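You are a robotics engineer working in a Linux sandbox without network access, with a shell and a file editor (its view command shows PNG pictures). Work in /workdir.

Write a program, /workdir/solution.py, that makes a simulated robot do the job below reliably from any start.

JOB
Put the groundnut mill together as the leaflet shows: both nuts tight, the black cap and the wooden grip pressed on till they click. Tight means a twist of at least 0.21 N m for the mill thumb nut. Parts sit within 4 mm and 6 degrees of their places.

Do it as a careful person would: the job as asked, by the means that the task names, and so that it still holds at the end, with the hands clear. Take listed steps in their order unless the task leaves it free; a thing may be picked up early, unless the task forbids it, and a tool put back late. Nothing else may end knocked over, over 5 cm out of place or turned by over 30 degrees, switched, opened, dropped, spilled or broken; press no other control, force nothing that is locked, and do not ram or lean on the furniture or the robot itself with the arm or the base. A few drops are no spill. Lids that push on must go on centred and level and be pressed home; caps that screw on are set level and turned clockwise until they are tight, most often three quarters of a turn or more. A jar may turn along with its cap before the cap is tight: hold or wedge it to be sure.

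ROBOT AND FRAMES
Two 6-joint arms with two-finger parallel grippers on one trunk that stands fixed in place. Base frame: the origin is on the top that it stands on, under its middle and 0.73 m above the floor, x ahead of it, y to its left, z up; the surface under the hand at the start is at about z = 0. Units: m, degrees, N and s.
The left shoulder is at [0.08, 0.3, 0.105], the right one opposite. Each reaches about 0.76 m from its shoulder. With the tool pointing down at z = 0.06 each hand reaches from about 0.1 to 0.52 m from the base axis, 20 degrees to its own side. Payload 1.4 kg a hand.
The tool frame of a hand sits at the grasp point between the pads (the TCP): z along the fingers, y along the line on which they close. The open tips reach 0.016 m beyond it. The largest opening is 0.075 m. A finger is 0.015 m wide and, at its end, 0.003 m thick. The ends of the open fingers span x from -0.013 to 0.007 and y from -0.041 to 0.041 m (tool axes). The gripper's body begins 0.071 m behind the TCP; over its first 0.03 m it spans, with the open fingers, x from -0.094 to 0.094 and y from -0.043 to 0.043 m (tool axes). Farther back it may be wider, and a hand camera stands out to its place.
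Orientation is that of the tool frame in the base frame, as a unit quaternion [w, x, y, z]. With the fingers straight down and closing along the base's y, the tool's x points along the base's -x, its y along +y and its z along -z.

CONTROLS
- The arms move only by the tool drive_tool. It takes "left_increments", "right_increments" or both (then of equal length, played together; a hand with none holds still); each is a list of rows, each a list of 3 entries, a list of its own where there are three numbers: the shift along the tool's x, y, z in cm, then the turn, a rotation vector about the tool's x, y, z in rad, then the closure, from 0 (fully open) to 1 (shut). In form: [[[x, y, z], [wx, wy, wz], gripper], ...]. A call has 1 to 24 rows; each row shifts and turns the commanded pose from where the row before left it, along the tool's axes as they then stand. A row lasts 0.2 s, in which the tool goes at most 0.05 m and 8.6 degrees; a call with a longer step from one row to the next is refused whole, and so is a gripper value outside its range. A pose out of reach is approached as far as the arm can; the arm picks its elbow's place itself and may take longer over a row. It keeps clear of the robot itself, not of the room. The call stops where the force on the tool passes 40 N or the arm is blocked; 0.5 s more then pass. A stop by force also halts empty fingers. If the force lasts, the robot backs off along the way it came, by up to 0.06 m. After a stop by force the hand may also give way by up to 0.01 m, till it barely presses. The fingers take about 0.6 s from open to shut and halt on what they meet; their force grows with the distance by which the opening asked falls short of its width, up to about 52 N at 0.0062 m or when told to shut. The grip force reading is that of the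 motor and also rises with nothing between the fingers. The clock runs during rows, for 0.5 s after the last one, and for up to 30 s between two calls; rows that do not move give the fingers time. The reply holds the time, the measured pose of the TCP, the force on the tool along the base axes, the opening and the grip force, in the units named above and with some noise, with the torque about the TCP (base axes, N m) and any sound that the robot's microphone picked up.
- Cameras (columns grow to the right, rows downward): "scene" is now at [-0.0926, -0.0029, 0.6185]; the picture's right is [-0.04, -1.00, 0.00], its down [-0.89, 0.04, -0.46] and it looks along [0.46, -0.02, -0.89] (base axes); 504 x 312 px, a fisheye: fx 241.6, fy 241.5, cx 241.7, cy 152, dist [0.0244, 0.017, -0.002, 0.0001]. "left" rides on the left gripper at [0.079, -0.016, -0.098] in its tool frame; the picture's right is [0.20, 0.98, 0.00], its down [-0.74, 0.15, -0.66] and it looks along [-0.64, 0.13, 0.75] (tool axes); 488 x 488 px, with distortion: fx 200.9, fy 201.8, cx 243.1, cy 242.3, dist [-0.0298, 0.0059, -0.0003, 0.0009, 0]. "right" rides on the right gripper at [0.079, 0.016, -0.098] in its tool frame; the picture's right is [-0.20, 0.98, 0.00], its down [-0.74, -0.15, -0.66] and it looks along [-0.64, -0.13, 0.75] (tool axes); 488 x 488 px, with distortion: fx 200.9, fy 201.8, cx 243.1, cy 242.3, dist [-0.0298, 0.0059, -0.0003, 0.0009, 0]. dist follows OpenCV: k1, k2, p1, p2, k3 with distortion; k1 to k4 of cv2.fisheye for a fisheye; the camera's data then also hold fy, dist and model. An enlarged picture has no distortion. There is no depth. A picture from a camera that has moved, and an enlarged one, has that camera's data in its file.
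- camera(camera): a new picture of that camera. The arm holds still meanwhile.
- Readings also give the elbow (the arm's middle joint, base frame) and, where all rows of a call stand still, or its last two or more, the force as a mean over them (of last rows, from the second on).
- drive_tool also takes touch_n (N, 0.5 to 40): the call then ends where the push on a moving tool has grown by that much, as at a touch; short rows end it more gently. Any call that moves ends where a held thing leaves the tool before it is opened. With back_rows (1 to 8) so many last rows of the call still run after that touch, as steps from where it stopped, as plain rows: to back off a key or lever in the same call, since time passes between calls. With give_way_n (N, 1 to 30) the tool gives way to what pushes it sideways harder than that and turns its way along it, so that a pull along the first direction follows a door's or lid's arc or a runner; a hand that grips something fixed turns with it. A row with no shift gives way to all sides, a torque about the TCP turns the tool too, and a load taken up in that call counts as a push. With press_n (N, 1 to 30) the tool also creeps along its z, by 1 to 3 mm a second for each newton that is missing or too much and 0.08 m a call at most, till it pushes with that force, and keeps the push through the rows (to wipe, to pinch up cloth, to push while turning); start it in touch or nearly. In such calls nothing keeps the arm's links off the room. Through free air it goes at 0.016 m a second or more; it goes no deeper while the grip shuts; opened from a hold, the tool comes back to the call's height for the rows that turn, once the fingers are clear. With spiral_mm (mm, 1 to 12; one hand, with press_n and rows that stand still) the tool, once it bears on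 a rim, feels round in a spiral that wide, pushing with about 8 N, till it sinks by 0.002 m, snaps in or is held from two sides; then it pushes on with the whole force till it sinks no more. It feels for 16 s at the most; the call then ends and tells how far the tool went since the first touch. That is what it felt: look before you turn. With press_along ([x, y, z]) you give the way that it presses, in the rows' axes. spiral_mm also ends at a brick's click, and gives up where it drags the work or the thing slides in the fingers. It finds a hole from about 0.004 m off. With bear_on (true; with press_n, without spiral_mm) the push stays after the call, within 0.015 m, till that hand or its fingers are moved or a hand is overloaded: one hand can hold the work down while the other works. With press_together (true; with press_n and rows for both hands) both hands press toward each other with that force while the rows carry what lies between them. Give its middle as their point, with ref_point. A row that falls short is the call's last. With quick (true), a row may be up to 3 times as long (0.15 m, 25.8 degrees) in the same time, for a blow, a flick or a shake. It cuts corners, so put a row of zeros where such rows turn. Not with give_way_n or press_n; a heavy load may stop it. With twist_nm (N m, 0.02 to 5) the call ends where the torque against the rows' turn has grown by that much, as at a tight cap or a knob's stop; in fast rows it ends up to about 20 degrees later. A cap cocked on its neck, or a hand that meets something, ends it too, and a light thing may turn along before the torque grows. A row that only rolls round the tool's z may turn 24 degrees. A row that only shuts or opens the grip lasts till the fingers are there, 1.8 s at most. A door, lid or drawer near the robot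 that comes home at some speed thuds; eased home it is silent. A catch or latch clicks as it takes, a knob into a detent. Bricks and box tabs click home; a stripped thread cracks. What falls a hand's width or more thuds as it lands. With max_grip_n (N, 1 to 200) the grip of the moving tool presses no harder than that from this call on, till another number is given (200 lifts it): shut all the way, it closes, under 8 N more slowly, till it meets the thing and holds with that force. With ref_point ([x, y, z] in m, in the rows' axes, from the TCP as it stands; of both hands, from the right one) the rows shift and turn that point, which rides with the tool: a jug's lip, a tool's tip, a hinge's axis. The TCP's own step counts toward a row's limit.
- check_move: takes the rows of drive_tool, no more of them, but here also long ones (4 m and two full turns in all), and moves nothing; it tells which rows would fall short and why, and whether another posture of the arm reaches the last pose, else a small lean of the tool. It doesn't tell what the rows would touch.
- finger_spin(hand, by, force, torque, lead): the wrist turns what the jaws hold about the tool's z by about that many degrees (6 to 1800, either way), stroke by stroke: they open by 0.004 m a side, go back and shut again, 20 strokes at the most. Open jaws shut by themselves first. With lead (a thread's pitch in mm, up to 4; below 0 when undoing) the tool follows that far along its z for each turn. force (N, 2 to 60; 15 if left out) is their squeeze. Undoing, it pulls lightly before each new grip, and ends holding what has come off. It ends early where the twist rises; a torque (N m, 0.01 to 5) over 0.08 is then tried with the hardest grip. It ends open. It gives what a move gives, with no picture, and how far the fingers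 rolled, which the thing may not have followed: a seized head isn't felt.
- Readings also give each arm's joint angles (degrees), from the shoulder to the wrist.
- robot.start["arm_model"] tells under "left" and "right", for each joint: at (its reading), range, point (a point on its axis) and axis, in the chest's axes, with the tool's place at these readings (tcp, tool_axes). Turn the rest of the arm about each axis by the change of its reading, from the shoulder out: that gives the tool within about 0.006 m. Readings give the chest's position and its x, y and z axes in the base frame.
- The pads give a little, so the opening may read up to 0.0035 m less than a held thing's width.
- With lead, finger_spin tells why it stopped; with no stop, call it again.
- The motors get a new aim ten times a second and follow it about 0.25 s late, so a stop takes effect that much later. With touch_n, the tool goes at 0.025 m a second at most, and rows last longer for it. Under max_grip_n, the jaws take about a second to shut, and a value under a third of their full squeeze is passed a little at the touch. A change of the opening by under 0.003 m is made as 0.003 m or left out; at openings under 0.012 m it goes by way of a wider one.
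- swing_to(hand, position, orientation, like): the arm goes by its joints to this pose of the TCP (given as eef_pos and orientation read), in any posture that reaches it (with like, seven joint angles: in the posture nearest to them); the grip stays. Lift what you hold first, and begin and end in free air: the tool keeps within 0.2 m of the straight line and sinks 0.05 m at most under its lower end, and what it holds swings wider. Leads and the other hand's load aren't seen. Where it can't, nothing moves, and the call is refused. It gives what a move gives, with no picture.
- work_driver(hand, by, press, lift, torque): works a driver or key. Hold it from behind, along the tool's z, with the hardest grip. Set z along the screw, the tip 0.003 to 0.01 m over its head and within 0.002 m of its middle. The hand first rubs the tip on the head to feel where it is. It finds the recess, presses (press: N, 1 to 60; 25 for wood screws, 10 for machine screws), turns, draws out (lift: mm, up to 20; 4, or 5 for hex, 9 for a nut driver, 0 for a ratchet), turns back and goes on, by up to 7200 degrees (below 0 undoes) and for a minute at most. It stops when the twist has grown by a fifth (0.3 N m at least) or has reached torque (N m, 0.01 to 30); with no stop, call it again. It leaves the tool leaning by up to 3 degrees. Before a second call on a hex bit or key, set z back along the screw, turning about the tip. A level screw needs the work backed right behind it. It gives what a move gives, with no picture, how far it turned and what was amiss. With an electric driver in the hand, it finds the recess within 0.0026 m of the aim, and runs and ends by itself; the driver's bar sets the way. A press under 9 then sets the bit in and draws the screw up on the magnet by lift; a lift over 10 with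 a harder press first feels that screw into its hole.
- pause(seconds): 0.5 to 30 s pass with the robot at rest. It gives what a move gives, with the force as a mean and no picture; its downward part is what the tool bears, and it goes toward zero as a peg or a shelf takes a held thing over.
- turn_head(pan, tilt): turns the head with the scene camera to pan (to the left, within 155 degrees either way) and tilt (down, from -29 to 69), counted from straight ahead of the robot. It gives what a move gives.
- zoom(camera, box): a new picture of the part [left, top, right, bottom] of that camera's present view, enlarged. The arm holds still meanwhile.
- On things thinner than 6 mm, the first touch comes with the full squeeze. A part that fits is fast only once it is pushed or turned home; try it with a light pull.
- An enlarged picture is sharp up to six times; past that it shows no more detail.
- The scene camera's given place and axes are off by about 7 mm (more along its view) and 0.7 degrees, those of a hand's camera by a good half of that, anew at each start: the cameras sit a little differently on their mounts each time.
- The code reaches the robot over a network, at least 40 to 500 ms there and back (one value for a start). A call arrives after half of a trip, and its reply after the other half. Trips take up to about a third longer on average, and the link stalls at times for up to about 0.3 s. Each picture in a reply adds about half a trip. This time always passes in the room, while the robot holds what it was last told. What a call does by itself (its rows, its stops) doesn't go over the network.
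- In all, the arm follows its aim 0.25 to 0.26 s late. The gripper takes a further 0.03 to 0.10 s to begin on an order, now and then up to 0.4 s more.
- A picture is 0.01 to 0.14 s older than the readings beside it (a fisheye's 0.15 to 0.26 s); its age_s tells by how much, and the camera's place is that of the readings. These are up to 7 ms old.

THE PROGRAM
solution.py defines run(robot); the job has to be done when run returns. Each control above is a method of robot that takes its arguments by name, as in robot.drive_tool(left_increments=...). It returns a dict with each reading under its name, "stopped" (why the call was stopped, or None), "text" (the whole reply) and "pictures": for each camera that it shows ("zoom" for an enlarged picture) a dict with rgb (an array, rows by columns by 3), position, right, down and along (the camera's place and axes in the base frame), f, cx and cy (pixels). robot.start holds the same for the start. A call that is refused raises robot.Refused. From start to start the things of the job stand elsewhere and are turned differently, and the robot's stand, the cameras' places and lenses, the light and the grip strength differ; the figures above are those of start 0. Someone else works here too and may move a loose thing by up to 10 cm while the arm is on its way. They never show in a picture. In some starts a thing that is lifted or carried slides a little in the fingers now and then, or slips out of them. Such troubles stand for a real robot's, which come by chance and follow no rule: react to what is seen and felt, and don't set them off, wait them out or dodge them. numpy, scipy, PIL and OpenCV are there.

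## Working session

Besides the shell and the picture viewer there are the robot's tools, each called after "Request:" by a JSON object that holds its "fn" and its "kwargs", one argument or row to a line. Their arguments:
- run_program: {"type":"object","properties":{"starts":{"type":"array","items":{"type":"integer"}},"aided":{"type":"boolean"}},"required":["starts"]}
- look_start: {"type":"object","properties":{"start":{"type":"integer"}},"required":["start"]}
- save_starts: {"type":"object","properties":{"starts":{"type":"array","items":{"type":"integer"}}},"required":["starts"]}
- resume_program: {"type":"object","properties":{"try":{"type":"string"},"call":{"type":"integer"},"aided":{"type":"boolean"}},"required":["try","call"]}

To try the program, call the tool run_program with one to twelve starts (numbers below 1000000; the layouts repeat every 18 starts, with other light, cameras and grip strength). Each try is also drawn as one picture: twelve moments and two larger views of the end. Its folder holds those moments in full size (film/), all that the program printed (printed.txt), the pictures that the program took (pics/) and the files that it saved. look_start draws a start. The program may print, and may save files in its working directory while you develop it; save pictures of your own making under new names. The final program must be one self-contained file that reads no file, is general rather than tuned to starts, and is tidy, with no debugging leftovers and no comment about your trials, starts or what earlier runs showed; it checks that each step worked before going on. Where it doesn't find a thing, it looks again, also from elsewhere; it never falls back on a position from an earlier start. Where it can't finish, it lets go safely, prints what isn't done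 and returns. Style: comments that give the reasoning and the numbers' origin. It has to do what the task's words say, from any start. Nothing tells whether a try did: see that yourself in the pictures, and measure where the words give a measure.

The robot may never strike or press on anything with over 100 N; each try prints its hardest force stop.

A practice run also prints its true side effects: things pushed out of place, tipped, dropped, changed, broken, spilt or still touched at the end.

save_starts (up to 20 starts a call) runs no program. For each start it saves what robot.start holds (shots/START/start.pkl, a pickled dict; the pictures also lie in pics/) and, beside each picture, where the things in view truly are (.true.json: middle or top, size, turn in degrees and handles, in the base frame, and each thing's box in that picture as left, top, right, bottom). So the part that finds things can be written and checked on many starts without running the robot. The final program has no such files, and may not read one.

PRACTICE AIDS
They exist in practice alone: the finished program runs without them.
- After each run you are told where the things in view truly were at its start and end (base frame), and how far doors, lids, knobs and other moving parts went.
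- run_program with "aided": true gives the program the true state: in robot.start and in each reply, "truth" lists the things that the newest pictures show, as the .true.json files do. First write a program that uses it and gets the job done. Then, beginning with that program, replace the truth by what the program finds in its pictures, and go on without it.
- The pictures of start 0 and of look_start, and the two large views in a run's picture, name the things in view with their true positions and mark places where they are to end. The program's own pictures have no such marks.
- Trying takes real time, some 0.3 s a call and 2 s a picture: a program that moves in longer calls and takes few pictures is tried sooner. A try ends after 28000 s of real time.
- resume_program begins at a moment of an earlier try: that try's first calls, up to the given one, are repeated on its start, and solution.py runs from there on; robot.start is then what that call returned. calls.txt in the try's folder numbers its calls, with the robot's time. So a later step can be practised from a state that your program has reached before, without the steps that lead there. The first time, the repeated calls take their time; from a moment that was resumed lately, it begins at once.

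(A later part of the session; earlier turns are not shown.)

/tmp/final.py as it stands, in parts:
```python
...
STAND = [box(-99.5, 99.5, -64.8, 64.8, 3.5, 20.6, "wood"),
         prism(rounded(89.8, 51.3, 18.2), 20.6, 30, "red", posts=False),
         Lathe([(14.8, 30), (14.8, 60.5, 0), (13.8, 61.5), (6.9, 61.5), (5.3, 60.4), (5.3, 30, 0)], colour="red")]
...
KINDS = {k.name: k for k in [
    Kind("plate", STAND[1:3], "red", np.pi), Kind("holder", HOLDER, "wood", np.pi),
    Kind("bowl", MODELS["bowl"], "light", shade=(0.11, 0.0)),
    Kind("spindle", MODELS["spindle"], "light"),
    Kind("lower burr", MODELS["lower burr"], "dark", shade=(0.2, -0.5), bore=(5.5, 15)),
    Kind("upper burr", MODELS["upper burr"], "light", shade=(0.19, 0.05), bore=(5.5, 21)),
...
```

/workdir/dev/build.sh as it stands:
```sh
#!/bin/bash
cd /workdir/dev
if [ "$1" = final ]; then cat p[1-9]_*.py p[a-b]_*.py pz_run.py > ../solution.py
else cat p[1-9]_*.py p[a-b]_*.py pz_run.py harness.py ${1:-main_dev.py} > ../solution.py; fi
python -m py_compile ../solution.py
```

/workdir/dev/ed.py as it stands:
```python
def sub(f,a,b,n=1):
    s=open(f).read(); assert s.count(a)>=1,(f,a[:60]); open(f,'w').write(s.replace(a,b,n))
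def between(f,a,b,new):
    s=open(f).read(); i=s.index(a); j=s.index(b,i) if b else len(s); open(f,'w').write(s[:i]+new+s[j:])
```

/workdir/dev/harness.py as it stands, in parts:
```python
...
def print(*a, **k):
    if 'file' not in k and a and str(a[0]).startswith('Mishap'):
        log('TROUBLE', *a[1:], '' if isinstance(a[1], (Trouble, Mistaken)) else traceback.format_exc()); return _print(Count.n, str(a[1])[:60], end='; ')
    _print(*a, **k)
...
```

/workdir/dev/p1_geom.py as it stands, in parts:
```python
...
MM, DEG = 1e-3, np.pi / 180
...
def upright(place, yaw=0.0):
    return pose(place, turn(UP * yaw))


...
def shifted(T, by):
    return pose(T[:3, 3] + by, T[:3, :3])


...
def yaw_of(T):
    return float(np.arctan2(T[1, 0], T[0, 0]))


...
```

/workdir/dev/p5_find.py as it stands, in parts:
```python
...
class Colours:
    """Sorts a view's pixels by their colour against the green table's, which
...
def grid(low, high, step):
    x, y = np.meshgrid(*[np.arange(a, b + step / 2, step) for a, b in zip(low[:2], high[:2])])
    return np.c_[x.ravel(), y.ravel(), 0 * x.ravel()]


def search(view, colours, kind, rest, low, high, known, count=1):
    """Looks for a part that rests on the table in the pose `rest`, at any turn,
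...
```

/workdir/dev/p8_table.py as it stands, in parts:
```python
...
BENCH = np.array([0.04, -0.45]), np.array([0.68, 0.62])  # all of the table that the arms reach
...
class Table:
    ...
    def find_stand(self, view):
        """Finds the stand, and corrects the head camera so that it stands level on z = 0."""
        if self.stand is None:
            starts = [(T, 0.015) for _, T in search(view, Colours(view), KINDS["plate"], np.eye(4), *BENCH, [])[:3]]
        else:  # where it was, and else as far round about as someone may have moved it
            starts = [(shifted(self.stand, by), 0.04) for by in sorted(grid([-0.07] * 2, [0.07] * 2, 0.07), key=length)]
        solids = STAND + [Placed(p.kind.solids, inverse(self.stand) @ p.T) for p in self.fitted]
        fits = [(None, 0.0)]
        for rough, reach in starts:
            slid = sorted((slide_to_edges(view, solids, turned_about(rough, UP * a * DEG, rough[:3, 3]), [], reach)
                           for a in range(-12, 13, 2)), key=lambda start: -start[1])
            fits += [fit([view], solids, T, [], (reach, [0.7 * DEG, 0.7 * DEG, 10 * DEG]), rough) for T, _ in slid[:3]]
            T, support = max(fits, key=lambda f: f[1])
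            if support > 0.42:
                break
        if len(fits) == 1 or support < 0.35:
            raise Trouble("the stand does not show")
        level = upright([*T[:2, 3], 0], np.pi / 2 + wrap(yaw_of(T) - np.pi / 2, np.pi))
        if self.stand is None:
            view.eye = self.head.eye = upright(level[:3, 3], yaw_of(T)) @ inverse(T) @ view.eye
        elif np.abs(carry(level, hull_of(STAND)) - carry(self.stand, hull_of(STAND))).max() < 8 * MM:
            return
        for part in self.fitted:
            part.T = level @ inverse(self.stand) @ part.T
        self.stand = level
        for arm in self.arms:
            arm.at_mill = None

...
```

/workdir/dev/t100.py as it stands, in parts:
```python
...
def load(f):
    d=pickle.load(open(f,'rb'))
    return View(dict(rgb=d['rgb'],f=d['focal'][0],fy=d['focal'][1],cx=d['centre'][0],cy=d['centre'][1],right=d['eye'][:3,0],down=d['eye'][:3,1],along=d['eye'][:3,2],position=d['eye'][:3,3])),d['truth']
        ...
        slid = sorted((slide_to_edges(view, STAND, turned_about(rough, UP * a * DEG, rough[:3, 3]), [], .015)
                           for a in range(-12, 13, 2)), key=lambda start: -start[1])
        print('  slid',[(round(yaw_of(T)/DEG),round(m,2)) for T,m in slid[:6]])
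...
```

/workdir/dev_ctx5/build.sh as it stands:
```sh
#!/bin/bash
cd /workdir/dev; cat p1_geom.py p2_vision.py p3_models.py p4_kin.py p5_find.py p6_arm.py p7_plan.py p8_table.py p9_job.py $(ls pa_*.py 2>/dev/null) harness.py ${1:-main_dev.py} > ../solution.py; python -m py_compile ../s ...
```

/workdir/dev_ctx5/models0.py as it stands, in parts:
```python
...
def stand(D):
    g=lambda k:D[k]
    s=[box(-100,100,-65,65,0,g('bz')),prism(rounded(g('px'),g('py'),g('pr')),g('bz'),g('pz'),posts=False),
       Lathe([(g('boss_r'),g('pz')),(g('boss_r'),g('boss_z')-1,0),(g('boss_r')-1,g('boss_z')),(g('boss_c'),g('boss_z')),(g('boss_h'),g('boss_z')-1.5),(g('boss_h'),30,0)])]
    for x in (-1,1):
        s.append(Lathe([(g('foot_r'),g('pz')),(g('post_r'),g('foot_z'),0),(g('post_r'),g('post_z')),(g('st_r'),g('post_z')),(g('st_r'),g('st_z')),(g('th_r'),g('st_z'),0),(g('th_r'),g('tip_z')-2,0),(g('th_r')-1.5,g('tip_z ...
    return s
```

View /tmp/m.png

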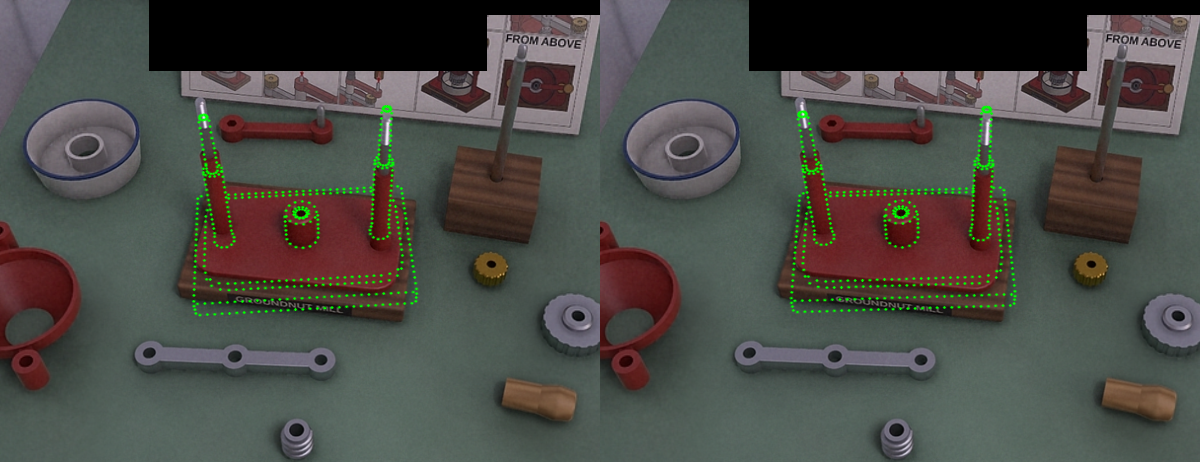

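```bash
cd /workdir/dev; cat > /tmp/e.py <<'E'
from ed import *
sub('p8_table.py','''        if self.stand is None:
            starts = [(T, 0.015) for _, T in search(view, Colours(view), KINDS["plate"], np.eye(4), *BENCH, [])[:3]]
        else:  # where it was, and else as far round about as someone may have moved it
            starts = [(shifted(self.stand, by), 0.04) for by in sorted(grid([-0.07] * 2, [0.07] * 2, 0.07), key=length)]
''','''        if self.stand is None:  # in dim light its wood looks as red as its plate, which then tells little of its turn
            starts = [(T, 0.015, 90) for _, T in search(view, Colours(view), KINDS["plate"], np.eye(4), *BENCH, [])[:3]]
        else:  # where it was, and else as far round about as someone may have moved it
            starts = [(shifted(self.stand, by), 0.04, 12) for by in sorted(grid([-0.07] * 2, [0.07] * 2, 0.07), key=length)]
''')
sub('p8_table.py','for rough, reach in starts:','for rough, reach, span in starts:')
sub('p8_table.py','for a in range(-12, 13, 2)), key','for a in range(-span, span + 1, 2)), key')
sub('p8_table.py','''fit([view], solids, T, [], (reach, [0.7 * DEG, 0.7 * DEG, 10 * DEG]), rough) for T, _ in slid[:3]]''','''fit([view], solids, T, [], (reach, [0.7 * DEG, 0.7 * DEG, 10 * DEG]), upright(rough[:3, 3], yaw_of(T)))
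                     for T, _ in slid[:3]]''')
E
PYTHONPATH=. python /tmp/e.py; ./build.sh
cat > t101.py <<'E'
from t100 import *
import t100,glob,time,os
from multiprocessing import Pool
def one(f):
    view,tr=load(f)
    job=Table.__new__(Table); job.stand=None; job.fitted=[]; job.arms=[]; job.head=view
    sups=[]
    _fit=t100.fit
    def fit(v,s,*a,**k):
        o=_fit(v,s,*a,**k)
        if len(s)==len(STAND): sups.append(round(o[1],2))
        return o
    t100.fit=fit
    t=time.time()
    try: job.find_stand(view); r='%s %.1f'%(job.stand[:2,3]*1000,yaw_of(job.stand)/DEG)
    except Exception as e: r=str(e)
    t100.fit=_fit
    return f.split('/')[2],r,sups,'%.0fs'%(time.time()-t), 'mean %.0f'%view.rgb.mean()
fs=[sorted(glob.glob(d+'/head*.pkl'))[0] for d in sorted(glob.glob('../runs/0[45]*')) if glob.glob(d+'/head001*.pkl')]
with Pool(os.cpu_count()) as p:
    for r in p.imap(one,fs): print(*r)
E
nproc; python t101.py
```

```text
2
041_start21 [395.79 123.5 ] 90.5 [0.68, 0.68, 0.68] 7s mean 93
041_start26 [407.54  62.88] 89.5 [0.67, 0.67, 0.67] 7s mean 88
041_start28 [404.64 273.83] 89.4 [0.67, 0.66, 0.66] 7s mean 81
041_start34 [398.63 263.12] 89.4 [0.67, 0.67, 0.67] 7s mean 104
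041_start36 [369.39  17.5 ] 89.3 [0.7, 0.7, 0.7] 7s mean 99
041_start43 [399.83  68.07] 89.4 [0.66, 0.66, 0.66] 7s mean 85
041_start47 [401.99  15.36] 89.8 [0.68, 0.68, 0.68] 7s mean 71
041_start48 [407.53  65.26] 89.6 [0.69, 0.69, 0.69] 7s mean 88
041_start50 [397.15 262.5 ] 90.3 [0.68, 0.68, 0.68] 7s mean 92
041_start53 [409.05  71.36] 90.2 [0.72, 0.72, 0.72] 7s mean 75
046_start55 [357.75   7.53] 89.7 [0.7, 0.7, 0.7] 7s mean 100
046_start56 [408.16  63.04] 90.0 [0.68, 0.68, 0.68] 7s mean 92
046_start57 [418.8  128.85] 90.4 [0.67, 0.67, 0.67] 7s mean 100
046_start58 [351.28  20.32] 89.9 [0.7, 0.7, 0.7] 7s mean 74
046_start60 [399.85  59.8 ] 89.7 [0.7, 0.7, 0.7] 7s mean 83
046_start61 [404.8   67.33] 90.8 [0.67, 0.67, 0.67] 7s mean 121
046_start63 [362.57  15.97] 90.1 [0.69, 0.69, 0.69] 7s mean 89
046_start67 [407.71 126.76] 90.2 [0.7, 0.7, 0.7] 7s mean 84
046_start68 [405.99 266.41] 89.2 [0.66, 0.66, 0.66] 6s mean 90
046_start69 [411.94  74.04] 89.5 [0.71, 0.71, 0.71] 6s mean 92
046_start70 [408.58 282.38] 89.8 [0.66, 0.66, 0.66] 6s mean 88
046_start71 [407.92  80.93] 90.3 [0.7, 0.7, 0.7] 6s mean 81
050_start58 [351.13  20.43] 89.9 [0.7, 0.7, 0.7] 7s mean 74
050_start61 [404.63  67.24] 90.7 [0.68, 0.68, 0.68] 6s mean 122
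050_start72 [364.64  17.1 ] 89.3 [0.74, 0.74, 0.74] 7s mean 87
050_start73 [366.81  17.29] 89.6 [0.71, 0.71, 0.71] 7s mean 85
050_start74 [393.7   69.14] 89.7 [0.68, 0.68, 0.68] 7s mean 109
050_start75 [410.18 108.06] 89.6 [0.71, 0.71, 0.71] 7s mean 90
050_start78 [415.13  68.95] 89.5 [0.67, 0.67, 0.67] 7s mean 85
050_start80 [412.52  71.3 ] 89.7 [0.7, 0.7, 0.7] 7s mean 102
050_start82 [401.87 255.51] 89.7 [0.64, 0.64, 0.64] 7s mean 79
050_start83 [398.94  12.39] 89.8 [0.7, 0.7, 0.7] 7s mean 86
050_start84 [407.15  65.22] 89.6 [0.68, 0.68, 0.68] 7s mean 79
050_start86 [409.8  270.71] 89.4 [0.66, 0.66, 0.66] 6s mean 76
051_start103 [406.46 126.91] 90.7 [0.71, 0.71, 0.71] 7s mean 79
051_start105 [411.46  72.1 ] 90.3 [0.7, 0.7, 0.7] 7s mean 87
051_start106 [407.4  263.16] 89.8 [0.68, 0.68, 0.68] 7s mean 89
051_start107 [411.7  72. ] 89.8 [0.7, 0.7, 0.7] 7s mean 101
051_start76 [348.8  15.6] 89.3 [0.71, 0.71, 0.71] 8s mean 94
051_start79 [390.16  66.96] 89.7 [0.68, 0.68, 0.68] 7s mean 95
051_start81 [340.79  15.02] 90.4 [0.69, 0.7, 0.69] 7s mean 92
051_start85 [408.55 116.98] 90.2 [0.7, 0.7, 0.7] 7s mean 87
051_start87 [395.2   72.59] 90.2 [0.72, 0.72, 0.72] 7s mean 93
051_start88 [395.14 269.37] 90.3 [0.65, 0.65, 0.65] 7s mean 89
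051_start89 [408.25  72.68] 90.4 [0.68, 0.68, 0.68] 7s mean 81
051_start99 [355.72   8.93] 90.0 [0.73, 0.73, 0.73] 7s mean 74
```

```bash
cd /workdir/dev; cat > /tmp/e.py <<'E'
from ed import *
sub('p8_table.py','''        fits = [(None, 0.0)]
''','''        fits, good = [(None, 0.0)], 0.55 if self.stand is None else 0.42  # bare, its support is 0.64 or more
''')
sub('p8_table.py','''            if support > 0.42:
                break
        if len(fits) == 1 or support < 0.35:''','''            if support > good:
                break
        if len(fits) == 1 or support < good - 0.07:''')
E
PYTHONPATH=. python /tmp/e.py; ./build.sh
echo ---87; ./lg 051_start87 195 240 'get_bearings|see_hold|   sag|second_eye|learn|see_lean' ; echo ---87b;  ./lg 051_start87 385 470 'get_bearings|see_hold|   sag|second_eye|learn|see_lean|  drive|see_peg'
```

```text
---87
[195] drive l 2 [413.2 66.6 241.8] F [ 7 -4 4] M [0.09 0.07 0.03] o 23.3 g 56 
[196] drive l 2 [412.3 67.3 241.1] F [ 8 -4 6] M [0.06 0.01 0.03] o 23.3 g 56 
[198] PEG [ 6.55 -1.79 -0.13] TRUE [406, 69, 124] yaw -42 tilt 1
[198] OBS worm [ -4.28 5.79 222.67] lean [-0.27 1.23] yaw -60.4 TRUE [411, 63, 236] yaw 179 tilt 1
[199] drive l 2 [414.7 62.6 239.8] F [-7 5 -7] M [-0.05 -0.1 -0.06] o 23.3 g 56 
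[200] drive l 2 [416.6 62. 237.8] F [-7 4 -7] M [-0.07 -0.04 -0.06] o 23.3 g 56 
[201] drive l 4 [421. 58.3 235.9] F [-8 5 6] M [ 0.12 0.01 -0.03] o 23.3 g 56 
[203] PEG [12.23 -5. -0.51] TRUE [408, 67, 124] yaw -42 tilt 3
[203] OBS worm [ -1.64 3.5 221.27] lean [-0.35 0.87] yaw -58.5 TRUE [420, 56, 234] yaw -180 tilt 2
[204] drive l 3 [418.5 59.2 238. ] F [ 8 -3 8] M [ 0.02 0.06 -0.04] o 23.3 g 56 
[207] PEG [ 7.15 -4.08 -0.39] TRUE [407, 68, 124] yaw -42 tilt 2
[207] OBS worm [ 2.3 -1.48 221.15] lean [ 0.39 -0.85] yaw -58.4 TRUE [418, 57, 234] yaw -180 tilt 2
[208] drive l 2 [418.8 59.3 238.2] F [ 4 -2 6] M [0.1 0.02 0.05] o 23.3 g 56 
[209] drive l 2 [418.8 59.5 238.1] F [ 6 -4 9] M [0.15 0.08 0.06] o 23.3 g 56 
[210] drive l 2 [417.5 60.5 237.7] F [ 5 -4 9] M [0.11 0.11 0.07] o 23.3 g 56 
[211] drive l 2 [417.2 61.7 237.5] F [ 6 -5 10] M [0.13 0.11 0.07] o 23.3 g 56 
[213] PEG [ 8.01 -3.61 -0.28] TRUE [407, 68, 124] yaw -42 tilt 2
[213] OBS worm [ -1.09 3.29 222.71] lean [-2.02 2.98] yaw -60.8 TRUE [416, 57, 234] yaw 178 tilt 1
[214] drive l 2 [417. 59.1 236.5] F [-6 3 2] M [-0.03 -0.02 -0.09] o 23.3 g 56 
[215] drive l 2 [419.3 57.4 236.4] F [ 1 -1 14] M [0.22 0.11 0.07] o 23.3 g 56 
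[216] drive l 2 [419.5 57.1 236.3] F [ 2 -1 15] M [0.18 0.14 0.08] o 23.3 g 56 
[217] drive l 2 [419.8 57.3 236.1] F [ 1 0 14] M [0.16 0.09 0.05] o 23.3 g 56 
[219] PEG [10.88 -6.95 -0.49] TRUE [407, 67, 124] yaw -42 tilt 3
[219] OBS worm [ -4.89 8.34 222.01] lean [-1.06 2.4 ] yaw -60.0 TRUE [418, 53, 233] yaw 179 tilt 2
[220] drive l 3 [421.7 52. 232.6] F [-4 5 11] M [ 0.16 0.09 -0.11] o 22.6 g 56 
[221] drive l 1 [422.6 52.3 234. ] F [-7 4 1] M [ 0.01 0.01 -0.04] o 22.6 g 56 
[221] TROUBLE the left hand has caught on something 
[222] drive l 24 [289.9 54.5 42.1] F [0 0 2] M [ 0.05 0.1 -0.05] o 22.6 g 56 
[222] travel left q [-46. 86. 107. 44. -3. 4.] t 9.7
[224] drive l 4 [296.4 47.7 32. ] F [ 3 -4 -2] M [ 0.1 0.03 -0.04] o 22.6 g 56 
[225] drive l 6 {'touch_n': 20} [305.1 38.8 19.5] F [-2 2 11] M [ 0. -0.01 0.1 ] o 22.3 g 56 
[226] drive l 1 [303.8 40.2 16.3] F [ 1 1 10] M [-0.04 0.19 -0.01] o 42.5 g 0 
[227] drive l 6 [298.2 47.1 53.9] F [ 0 -1 -4] M [-0.04 -0.05 0.03] o 42.5 g 0 
[227] === TAKE worm left merit 0.56 at [283.91 69.3 17. ] head -50 tilt 43 -> head -30 tilt 43 pt [ 0. 0. 22.] twist 0 skew 0 SEAT
[228] drive l 5 [285.6 54.1 72.8] F [ 4 -3 0] M [-0.02 -0.01 -0.02] o 42.5 g 0 
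[228] travel left q [-46. 98. 115. 36. -4. 4.] t 1.2
[229] sight worm sup 0.50 d [ 17.46 -15.98 10.5 ] r [-0.69 -0.61 -0.02]
[229] sight worm sup 0.35 d [ 17.15 -15.49 11.99] r [ 0.02 -0.08 -0.02]
[229] sight worm sup 0.71 d [ 19.09 -17.86 8.69] r [-0.44 -0.13 -0.02]
[230] drive l 4 [307.2 37.9 61.2] F [-1 0 4] M [0.11 0.07 0.04] o 42.5 g 0 
[231] drive l 2 [306.7 38.1 58.6] F [-1 0 1] M [-0.06 -0.04 0.09] o 42.5 g 0 
[232] drive l 2 [303.9 40.1 55.3] F [ 3 -4 2] M [-0.05 -0.04 0.08] o 42.5 g 0 
[233] drive l 2 [304.3 38.8 56.7] F [ 1 -2 -2] M [-0.03 0. 0.05] o 42.5 g 0 
[234] sight worm sup 0.67 d [ 1.48 -2.4 -1.43] r [-0.96 -0.02 -0.31]
[235] drive l 5 {'touch_n': 25} [305.1 37.9 26.1] F [-1 -1 3] M [ 0.14 0. -0.01] o 42.5 g 0 
[236] sight worm sup 0.84 d [ 0.92 1.05 -0.18] r [-0.56 0. 0.01]
[237] drive l 2 [307.2 37.8 23.4] F [-4 3 0] M [ 0.07 -0.03 -0.05] o 42.5 g 0 
[238] drive l 2 [305.6 40. 21.1] F [ 3 -4 0] M [0.08 0.07 0.1 ] o 42.5 g 0 
[239] drive l 2 [307.3 38.8 23.2] F [ 0 0 -4] M [0.01 0.03 0.06] o 42.5 g 0 
[240] drive l 1 [307.1 38.7 23.1] F [ 1 -2 1] M [ 0. -0.01 0.06] o 22.3 g 56 
---87b
[386] PEG [-0.19 -0.18 -0. ] TRUE [405, 70, 124] yaw -43 tilt 0
[386] OBS nut [ 1.71 73.28 179.94] lean [-0.34 0.29] yaw -19.3 TRUE [406, 144, 190] yaw -176 tilt 1 [538, -31, 10] yaw -51 tilt 0
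[390] PEG [-0.11 -0.18 -0. ] TRUE [405, 70, 124] yaw -43 tilt 0
[390] OBS nut [ -1.12 72.34 181.68] lean [-0.58 0.37] yaw -19.6 TRUE [404, 143, 192] yaw -176 tilt 2 [538, -31, 10] yaw -51 tilt 0
[393] PEG [ 0.11 -0.11 -0. ] TRUE [405, 70, 124] yaw -43 tilt 0
[393] OBS nut [ -2.57 72.84 177.43] lean [-0.01 0.07] yaw -19.7 TRUE [403, 143, 187] yaw -176 tilt 1 [538, -31, 10] yaw -51 tilt 0
[396] PEG [ 0. -0.18 -0. ] TRUE [405, 70, 124] yaw -43 tilt 0
[396] OBS nut [ -0.94 72.4 180.01] lean [-0.53 0.23] yaw -19.8 TRUE [404, 143, 191] yaw -176 tilt 2 [538, -31, 10] yaw -51 tilt 0
[399] PEG [-0.04 -0.12 -0. ] TRUE [405, 70, 124] yaw -43 tilt 0
[399] OBS nut [ -2.5 73.02 177.52] lean [-0.08 -0.02] yaw -19.8 TRUE [403, 143, 187] yaw -176 tilt 1 [538, -31, 10] yaw -51 tilt 0
[402] PEG [-0.21 -0.11 -0. ] TRUE [405, 70, 124] yaw -43 tilt 0
[402] OBS nut [ 0.19 71.69 180.08] lean [-0.79 0.36] yaw -19.8 TRUE [405, 142, 190] yaw -176 tilt 2 [538, -31, 10] yaw -51 tilt 0
[408] PEG [ 0.06 -0.24 0.01] TRUE [405, 70, 124] yaw -43 tilt 0
[408] OBS nut [ 1.86 72.48 181.92] lean [ 0.1 -0.34] yaw -20.2 TRUE [407, 143, 192] yaw -177 tilt 1 [538, -31, 10] yaw -51 tilt 0
[411] PEG [-0.21 -0.17 -0. ] TRUE [405, 70, 124] yaw -43 tilt 0
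[411] OBS nut [ 2.72 72.02 177.61] lean [ 0.92 -0.7 ] yaw -20.2 TRUE [408, 142, 188] yaw -177 tilt 1 [538, -31, 10] yaw -51 tilt 0
[414] PEG [-0.22 -0.15 -0. ] TRUE [405, 70, 124] yaw -43 tilt 0
[414] OBS nut [ 2.66 71.96 177.84] lean [ 1.05 -0.71] yaw -20.2 TRUE [408, 142, 188] yaw -177 tilt 1 [538, -31, 10] yaw -51 tilt 0
[419] PEG [ 0.32 -0.18 -0. ] TRUE [405, 70, 124] yaw -43 tilt 0
[419] OBS nut [ -2.76 72.22 180.39] lean [-0.51 0.31] yaw -19.7 TRUE [402, 143, 191] yaw -176 tilt 1 [538, -31, 10] yaw -51 tilt 0
[422] PEG [-0.07 -0.28 -0. ] TRUE [405, 70, 124] yaw -43 tilt 0
[422] OBS nut [ -2.5 71.89 177.41] lean [-0.09 -0.02] yaw -19.7 TRUE [402, 142, 187] yaw -176 tilt 1 [538, -31, 10] yaw -51 tilt 0
[425] PEG [ 0.01 -0.11 -0. ] TRUE [405, 70, 124] yaw -43 tilt 0
[425] OBS nut [ -0.74 71.47 180.21] lean [-0.75 0.2 ] yaw -19.6 TRUE [404, 142, 190] yaw -176 tilt 2 [538, -31, 10] yaw -51 tilt 0
[431] PEG [-0.04 -0.25 -0. ] TRUE [405, 70, 124] yaw -43 tilt 0
[431] OBS nut [ -1.22 73.52 180.74] lean [0.89 0.4 ] yaw -20.6 TRUE [404, 144, 191] yaw -177 tilt 0 [538, -31, 10] yaw -51 tilt 0
[434] PEG [-0.18 -0.26 -0. ] TRUE [405, 70, 124] yaw -43 tilt 0
[434] OBS nut [ -0.96 74.51 177.34] lean [1.48 0.14] yaw -20.5 TRUE [404, 145, 188] yaw -177 tilt 0 [538, -31, 10] yaw -51 tilt 0
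[437] PEG [-0.27 -0.16 -0. ] TRUE [405, 70, 124] yaw -43 tilt 0
[437] OBS nut [ -1.01 74.46 178.42] lean [1.44 0.26] yaw -20.6 TRUE [404, 145, 188] yaw -177 tilt 0 [538, -31, 10] yaw -51 tilt 0
[442] PEG [ 0.18 -0.1 -0. ] TRUE [405, 70, 124] yaw -43 tilt 0
[442] OBS nut [ 0.25 70.35 180.62] lean [-1.04 -0.01] yaw -18.9 TRUE [405, 141, 191] yaw -176 tilt 2 [538, -31, 10] yaw -51 tilt 0
[445] PEG [ 0.09 -0.11 -0. ] TRUE [405, 70, 124] yaw -43 tilt 0
[445] OBS nut [ 1.1 70.25 177.13] lean [-0.38 -0.14] yaw -18.9 TRUE [406, 141, 187] yaw -176 tilt 1 [538, -31, 10] yaw -51 tilt 0
[446] TROUBLE the nut does not go on 
[448] travel left q [-22. 79. 61. 83. -11. 17.] t 2.8
[449] OBS nut [ -2.13 71.24 191.97] lean [-0.1 -0.6] yaw -40.8 TRUE [404, 141, 201] yaw 163 tilt 1 [538, -31, 10] yaw -51 tilt 0
[455] PEG [-0.2 -0.3 -0. ] TRUE [405, 70, 124] yaw -43 tilt 0
[455] OBS nut [ 0.72 73.12 180.49] lean [-0.05 0.99] yaw -39.3 TRUE [406, 144, 190] yaw 164 tilt 2 [538, -31, 10] yaw -51 tilt 0
[460] PEG [-0.28 -0.19 -0. ] TRUE [405, 70, 124] yaw -43 tilt 0
[460] OBS nut [ 0.33 74.1 181.15] lean [ 0.19 -0.85] yaw -39.3 TRUE [406, 144, 191] yaw 164 tilt 1 [538, -31, 10] yaw -51 tilt 0
[466] PEG [-0.17 -0.27 -0. ] TRUE [405, 70, 124] yaw -43 tilt 0
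[466] OBS nut [ -0.43 70.31 180.23] lean [-0.34 0.59] yaw -40.1 TRUE [405, 141, 190] yaw 163 tilt 2 [538, -31, 10] yaw -51 tilt 0
```

```bash
cd /workdir/dev; X='get_bearings|see_hold|   sag|second_eye|learn|see_lean|see_peg'
echo ---105; ./lg 051_start105 235 345 "$X|  drive" ; echo ---81;  ./lg 051_start81 185 250 "$X" | cut -c1-150
```

```text
---105
[238] sight hopper sup 0.75 d [ 1.81 -0.75 2.1 ] r [ 0.54 -0.21 -0.31]
[240] sight hopper sup 0.77 d [-0.25 0.19 -1.27] r [-0.19 0.02 -0.09]
[246] travel right q [ 43. 64. 30. 90. 30. -53.] t 9.7
[247] OBS hopper [ -5.25 -6.01 226.33] lean [0.98 1.89] yaw 93.8 TRUE [402, 65, 254] yaw 89 tilt 2
[249] OBS hopper [ -0.38 -0.03 158.39] lean [-0.34 -0.06] yaw 94.9 TRUE [408, 70, 186] yaw 90 tilt 0
[254] OBS hopper [ 0.69 -0.78 156. ] lean [-0.29 -0.05] yaw 94.8 TRUE [409, 70, 183] yaw 90 tilt 0
[256] OBS hopper [ 5.1 3.34 151.94] lean [0.35 0.24] yaw 95.5 TRUE [412, 74, 178] yaw 90 tilt 0
[258] OBS hopper [ 5.16 3.4 153.45] lean [0.12 0.17] yaw 95.5 TRUE [412, 74, 180] yaw 90 tilt 0
[263] OBS hopper [ 0.65 -0.48 156.16] lean [-0.25 0.16] yaw 94.0 TRUE [407, 70, 182] yaw 89 tilt 1
[265] OBS hopper [ -0.56 1.98 151.07] lean [ 0.16 -0.04] yaw 94.6 TRUE [407, 72, 177] yaw 89 tilt 0
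[267] OBS hopper [ 0.87 2.39 153.46] lean [-0.12 -0.09] yaw 94.6 TRUE [408, 73, 179] yaw 89 tilt 1
[272] OBS hopper [ 3.57 0.87 157.83] lean [-0.84 -0.16] yaw 94.3 TRUE [410, 71, 184] yaw 89 tilt 1
[276] OBS hopper [ 3.36 0.5 155.36] lean [-0.5 0.08] yaw 94.2 TRUE [410, 71, 181] yaw 89 tilt 1
[278] OBS hopper [ 3.98 1.43 151.84] lean [-0.81 -0.22] yaw 94.0 TRUE [411, 72, 178] yaw 89 tilt 1
[280] OBS hopper [ 4.89 2.18 154.53] lean [-0.96 -0.24] yaw 94.0 TRUE [412, 73, 180] yaw 89 tilt 1
[285] OBS hopper [ -2.32 0.68 157.71] lean [ 0.19 -0.43] yaw 94.1 TRUE [405, 72, 183] yaw 89 tilt 1
[287] OBS hopper [ -2.71 0.01 156.67] lean [ 0.28 -0.29] yaw 94.0 TRUE [404, 71, 182] yaw 89 tilt 0
[289] OBS hopper [ -2.28 0.98 149.68] lean [0.8 0.15] yaw 94.1 TRUE [405, 72, 175] yaw 89 tilt 0
[291] OBS hopper [ -1.75 1.19 148.95] lean [-0.05 -0.05] yaw 94.2 TRUE [405, 72, 175] yaw 89 tilt 1
[293] OBS hopper [ -0.89 1.8 152.23] lean [ 0.5 -0.1] yaw 94.1 TRUE [406, 72, 178] yaw 89 tilt 0
[298] OBS hopper [ 1.01 3.35 158.71] lean [-0.21 -0.74] yaw 94.0 TRUE [408, 74, 184] yaw 89 tilt 1
[303] OBS hopper [ 0.71 3.13 156. ] lean [-0.01 -0.54] yaw 94.0 TRUE [408, 74, 182] yaw 89 tilt 1
[305] OBS hopper [ 3.55 6.73 152.13] lean [0.01 0.02] yaw 94.1 TRUE [411, 77, 178] yaw 89 tilt 1
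[307] OBS hopper [ 2.23 4.72 155.6 ] lean [-0.33 -0.25] yaw 94.0 TRUE [410, 76, 181] yaw 89 tilt 1
[312] OBS hopper [ -0.02 -0.19 157.54] lean [0.23 0.05] yaw 94.4 TRUE [407, 71, 183] yaw 89 tilt 0
[315] OBS hopper [ 1.1 -2.43 155.97] lean [0.66 0.19] yaw 94.0 TRUE [408, 68, 182] yaw 89 tilt 0
[318] OBS hopper [ 0.75 -2.4 154.6 ] lean [0.83 0.16] yaw 94.0 TRUE [408, 68, 181] yaw 88 tilt 0
[320] OBS hopper [ 1.4 -0.97 151.54] lean [0.73 0.03] yaw 94.0 TRUE [409, 69, 178] yaw 88 tilt 0
[321] TROUBLE the hopper does not go on 
[323] travel right q [ 44. 66. 34. 84. 30. -52.] t 1.3
[324] OBS hopper [ 1. 0.65 232.27] lean [0.13 0.31] yaw 93.4 TRUE [408, 72, 258] yaw 89 tilt 1
[326] OBS hopper [ 0.22 0.57 153.31] lean [0.07 0.02] yaw 95.4 TRUE [407, 71, 179] yaw 90 tilt 1
[331] OBS hopper [ 1.51 -0.77 156.92] lean [-0.38 -0.19] yaw 93.8 TRUE [408, 70, 183] yaw 88 tilt 1
[336] OBS hopper [ -0.59 0.48 155.3 ] lean [-0.21 0.13] yaw 94.1 TRUE [406, 71, 181] yaw 89 tilt 1
[338] OBS hopper [ -2.25 0.11 143.34] lean [0.75 1.57] yaw 94.6 TRUE [405, 71, 170] yaw 89 tilt 1
[340] OBS hopper [-6.11 -1.89 91.97] lean [2.73 2.54] yaw 96.8 TRUE [405, 70, 121] yaw 89 tilt 1
[340] LOWERED True -4.0
[344] travel right q [48. 56. 23. 98. -3. 7.] t 2.0
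[345] RISE hopper -0.1 sup 0.79 TRUE [405, 70, 120] yaw 89 tilt 0
[345] #### saved 6 cpu 90
[345] === TAKE bridge right merit 0.48 at [215.09 89.57 7.03] head 79 tilt 43 -> head 94 tilt 43 pt [-28. 0. 8.] twist -30 skew 0 SEAT
---81
[185] drive r 2 [207. 278.9 81.3] F [-2 -7 1] M [-0.09 -0.01 0.05] o 32.8 g 0 
[186] sight hopper sup 0.74 d [ 2.18 -0.4 0.35] r [ 0.1 0.08 -0.2 ]
[187] drive r 5 {'touch_n': 25} [219. 275.5 53.3] F [-1 1 3] M [-0.11 0.03 -0.08] o 32.8 g 0 
[188] sight hopper sup 0.72 d [-0.33 0.29 -0.73] r [-0.1 -0.01 0. ]
[189] drive r 2 [219.2 276.2 49.4] F [0 0 4] M [-0.07 0.02 -0.07] o 32.8 g 0 
[190] drive r 1 [219.8 277.2 49.3] F [ -2 -11 0] M [ 0.01 -0.03 -0.07] o 5.3 g 54 
[191] drive r 7 [216.9 271.7 100.8] F [ -2 -11 -6] M [0.13 0. 0.01] o 5.0 g 54 
[193] drive r 22 [308.4 25. 271. ] F [4 6 3] M [-0.08 0.18 -0.07] o 5.0 g 54 
[193] travel right q [ 55. 90. 68. 63. 0. -27.] t 4.6
[194] OBS hopper [ -3.49 0.22 227.56] lean [0.19 0.69] yaw 90.6 TRUE [350, 18, 256] yaw 87 tilt 2
[195] drive r 8 {'touch_n': 15} [313. 24.2 199.9] F [3 6 1] M [-0.06 0.2 -0.08] o 5.0 g 54 
[196] OBS hopper [ 1.84 -1.31 156.64] lean [ 0.11 -0.48] yaw 90.2 TRUE [355, 17, 185] yaw 86 tilt 3
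[197] drive r 2 [311.5 25.9 200.1] F [ 1 0 -3] M [-0.01 0.18 -0.06] o 5.0 g 54 
[198] drive r 2 [311.3 26. 199.8] F [3 2 1] M [-0.07 0.21 -0.05] o 5.0 g 53 
[199] drive r 2 [311.5 26.3 199.8] F [-3 -4 -4] M [-0.03 0.12 -0.07] o 5.0 g 55 
[200] drive r 2 [311.5 26.3 199.7] F [-2 -4 -3] M [-0.04 0.17 -0.05] o 5.0 g 54 
[201] OBS hopper [ 1.6 -0.55 156.72] lean [-0. -0.45] yaw 90.6 TRUE [355, 17, 185] yaw 87 tilt 3
[202] drive r 2 [310.1 26.6 196.9] F [-2 -4 -4] M [-0.02 0.15 -0.07] o 5.0 g 54 
[203] drive r 2 [310.4 27.9 198.4] F [-4 -6 -6] M [-0.01 0.14 -0.07] o 5.0 g 54 
[204] OBS hopper [ 0.67 0.82 154.92] lean [ 0.09 -0.4 ] yaw 90.8 TRUE [354, 19, 183] yaw 87 tilt 3
[205] drive r 4 [313.3 28.6 190.8] F [-3 -3 -2] M [-0.07 0.08 0.02] o 5.0 g 54 
[206] OBS hopper [ 3.53 1.32 148.22] lean [-0.42 0.85] yaw 91.3 TRUE [356, 20, 177] yaw 87 tilt 3
[207] drive r 12 {'touch_n': 12} [316.4 30.5 185.2] F [-4 -5 -5] M [ 0.19 -0.08 -0.08] o 5.0 g 54 6 (right hand): the force on the tool changed by as 
[208] OBS hopper [ 9.61 5.85 140.73] lean [ 0.55 -1.55] yaw 92.0 TRUE [360, 21, 171] yaw 87 tilt 7
[209] drive r 3 [310.1 28.8 186. ] F [ 5 1 -6] M [0.13 0.03 0.44] o 5.0 g 54 
[210] OBS hopper [ 7.34 6.25 140.35] lean [-0.16 -0.63] yaw 93.3 TRUE [356, 21, 173] yaw 89 tilt 8
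[211] drive r 10 {'touch_n': 16} [312.3 28.7 178.2] F [-3 -5 -3] M [-0.03 -0.03 0.24] o 5.0 g 54 7 (right hand): the force on the tool changed by as m
[212] OBS hopper [ 10.44 5.88 137.42] lean [-4.97 -2.08] yaw 92.2 TRUE [357, 21, 170] yaw 89 tilt 12
[213] drive r 3 [309.4 28.9 188.5] F [ 2 -4 -6] M [ 0.01 -0.07 0.47] o 5.0 g 54 
[214] OBS hopper [ 7.56 4.25 143.83] lean [-1.2 -1.22] yaw 91.5 TRUE [356, 20, 176] yaw 89 tilt 9
[215] drive r 11 {'touch_n': 20} [313.6 29. 178.9] F [-2 -3 -3] M [-0.09 0.01 0.15] o 4.8 g 54 8 (right hand): the force on the tool changed by as muc
[216] OBS hopper [ 12.67 6.54 137.56] lean [-5.11 -2.87] yaw 90.9 TRUE [359, 21, 170] yaw 88 tilt 13
[217] drive r 3 [309. 28.7 188.3] F [ 2 -4 -6] M [ 0.12 -0.02 0.55] o 5.0 g 54 
[218] OBS hopper [ 7.11 3.75 142.31] lean [-0.95 -0.83] yaw 89.3 TRUE [355, 20, 175] yaw 89 tilt 8
[219] drive r 11 {'touch_n': 24} [309.3 28.5 159.2] F [ 1 -2 16] M [-0.83 0.31 0.46] o 5.0 g 54 
[220] OBS hopper [ 9.25 2.58 120.7 ] lean [-3.88 3.85] yaw 93.2 TRUE [357, 20, 152] yaw 90 tilt 9
[220] LOWERED False 24.7
[220] TROUBLE the hopper binds on its way down 
[221] drive r 13 [295.3 20.2 254.5] F [-3 -6 -8] M [ 0.08 -0.03 0.01] o 4.5 g 54 
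[222] drive r 5 [303.7 24. 274. ] F [3 6 4] M [-0.05 0.16 0.09] o 4.5 g 54 
[222] travel right q [ 58. 90. 68. 64. -6. -21.] t 2.4
[223] OBS hopper [ -7.45 -1.75 232.75] lean [-4.57 -5.29] yaw 84.9 TRUE [345, 16, 258] yaw 84 tilt 7
[224] drive r 9 {'touch_n': 15} [312.5 26.9 205.7] F [0 0 1] M [-0.08 0.2 -0.06] o 4.5 g 54 
[225] OBS hopper [ -0.87 0.47 161.65] lean [-0.08 -0.54] yaw 90.2 TRUE [355, 21, 187] yaw 90 tilt 1
[226] drive r 2 [312.8 27. 198. ] F [-1 -1 0] M [-0.1 0.21 -0.06] o 4.5 g 54 
[227] drive r 2 [313.4 27.2 197.5] F [-4 -5 -5] M [-0.06 0.15 -0.05] o 4.5 g 54 
[228] drive r 2 [313.9 26.8 197.7] F [-2 -1 -4] M [-0.07 0.18 -0.07] o 4.5 g 54 
[229] drive r 2 [314.2 26.7 197.9] F [-3 -1 -2] M [-0.03 0.18 -0.05] o 4.5 g 54 
[230] OBS hopper [ 0.73 -0.07 153.36] lean [-0.02 -0.15] yaw 90.5 TRUE [357, 21, 179] yaw 90 tilt 0
[231] drive r 4 [314.1 27.6 192.6] F [-6 -6 0] M [ 0.23 -0.16 -0.03] o 4.5 g 53 
[232] OBS hopper [ 0.82 -0.02 149.24] lean [0.25 0.3 ] yaw 90.4 TRUE [357, 21, 175] yaw 90 tilt 0
[233] drive r 4 [313.8 27.3 186.4] F [-2 0 1] M [-0.06 0.2 -0.08] o 4.5 g 54 
[234] OBS hopper [ 0.31 -0.38 141.8 ] lean [1.05 1.02] yaw 90.6 TRUE [356, 21, 168] yaw 90 tilt 1
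[235] drive r 11 {'touch_n': 12} [312.4 27.5 139.4] F [2 3 3] M [0.13 0.07 0.07] o 4.5 g 54 
[236] OBS hopper [-0.41 -0.89 94.86] lean [0.2 0.69] yaw 90.5 TRUE [356, 20, 121] yaw 90 tilt 1
[236] LOWERED True -1.1
[237] drive r 1 [318.9 31.2 143.5] F [3 5 2] M [-0.05 0.16 -0.02] o 33.6 g 0 
[238] drive r 14 [319.1 28.5 272.7] F [-3 -5 -7] M [0.1 0.01 0. ] o 33.6 g 0 
[239] drive r 9 [313.1 -32.2 258.7] F [2 2 3] M [ 0.02 -0.09 0.03] o 33.6 g 0 
[240] drive r 1 [312.4 -32.8 258.3] F [-3 -2 -4] M [-0.02 -0.09 0.01] o 39.5 g 0 
[240] travel right q [46. 80. 51. 89. 2. -2.] t 2.7
[241] RISE hopper -0.1 sup 0.81 TRUE [356, 20, 120] yaw 90 tilt 0
[241] #### saved 6 cpu 72
[241] === TAKE bridge right merit 0.64 at [154.8 -4.49 6.99] head 100 tilt 39 -> head 90 tilt 39 pt [-28. 0. 8.] twist -15 skew 0 SEAT
[242] drive r 19 [167.8 -37. 55.8] F [3 3 1] M [-0.11 0.04 -0.05] o 31.4 g 0 
[242] travel right q [ 58. 105. 124. 40. 25. -36.] t 3.7
[243] sight bridge sup 0.65 d [-5.53 5.98 1.37] r [ 0.73 -0.34 0.2 ]
[244] drive r 3 [161.5 -36.6 40.6] F [ 1 -2 2] M [-0.08 0.01 0.01] o 31.4 g 0 
[245] sight bridge sup 0.67 d [-0.73 0.49 -0.06] r [-0.1 0.45 0.09]
[246] drive r 4 {'touch_n': 25} [161.9 -35.2 20.4] F [ 0 -1 3] M [-0.14 0.02 -0.07] o 31.4 g 0 
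[247] sight bridge sup 0.66 d [-0.33 -0.1 0.08] r [-0.04 0.07 0.02]
[248] drive r 2 [162. -36.3 17.2] F [-3 -5 4] M [-0.06 -0.06 -0.07] o 31.4 g 0 
[249] drive r 2 [162.1 -36.2 17.2] F [-5 -5 2] M [ 0.03 -0.15 -0.09] o 31.4 g 0 
[250] drive r 2 [160.7 -35.1 17.7] F [-3 -4 0] M [-0.05 0.02 -0.04] o 31.4 g 0 
```

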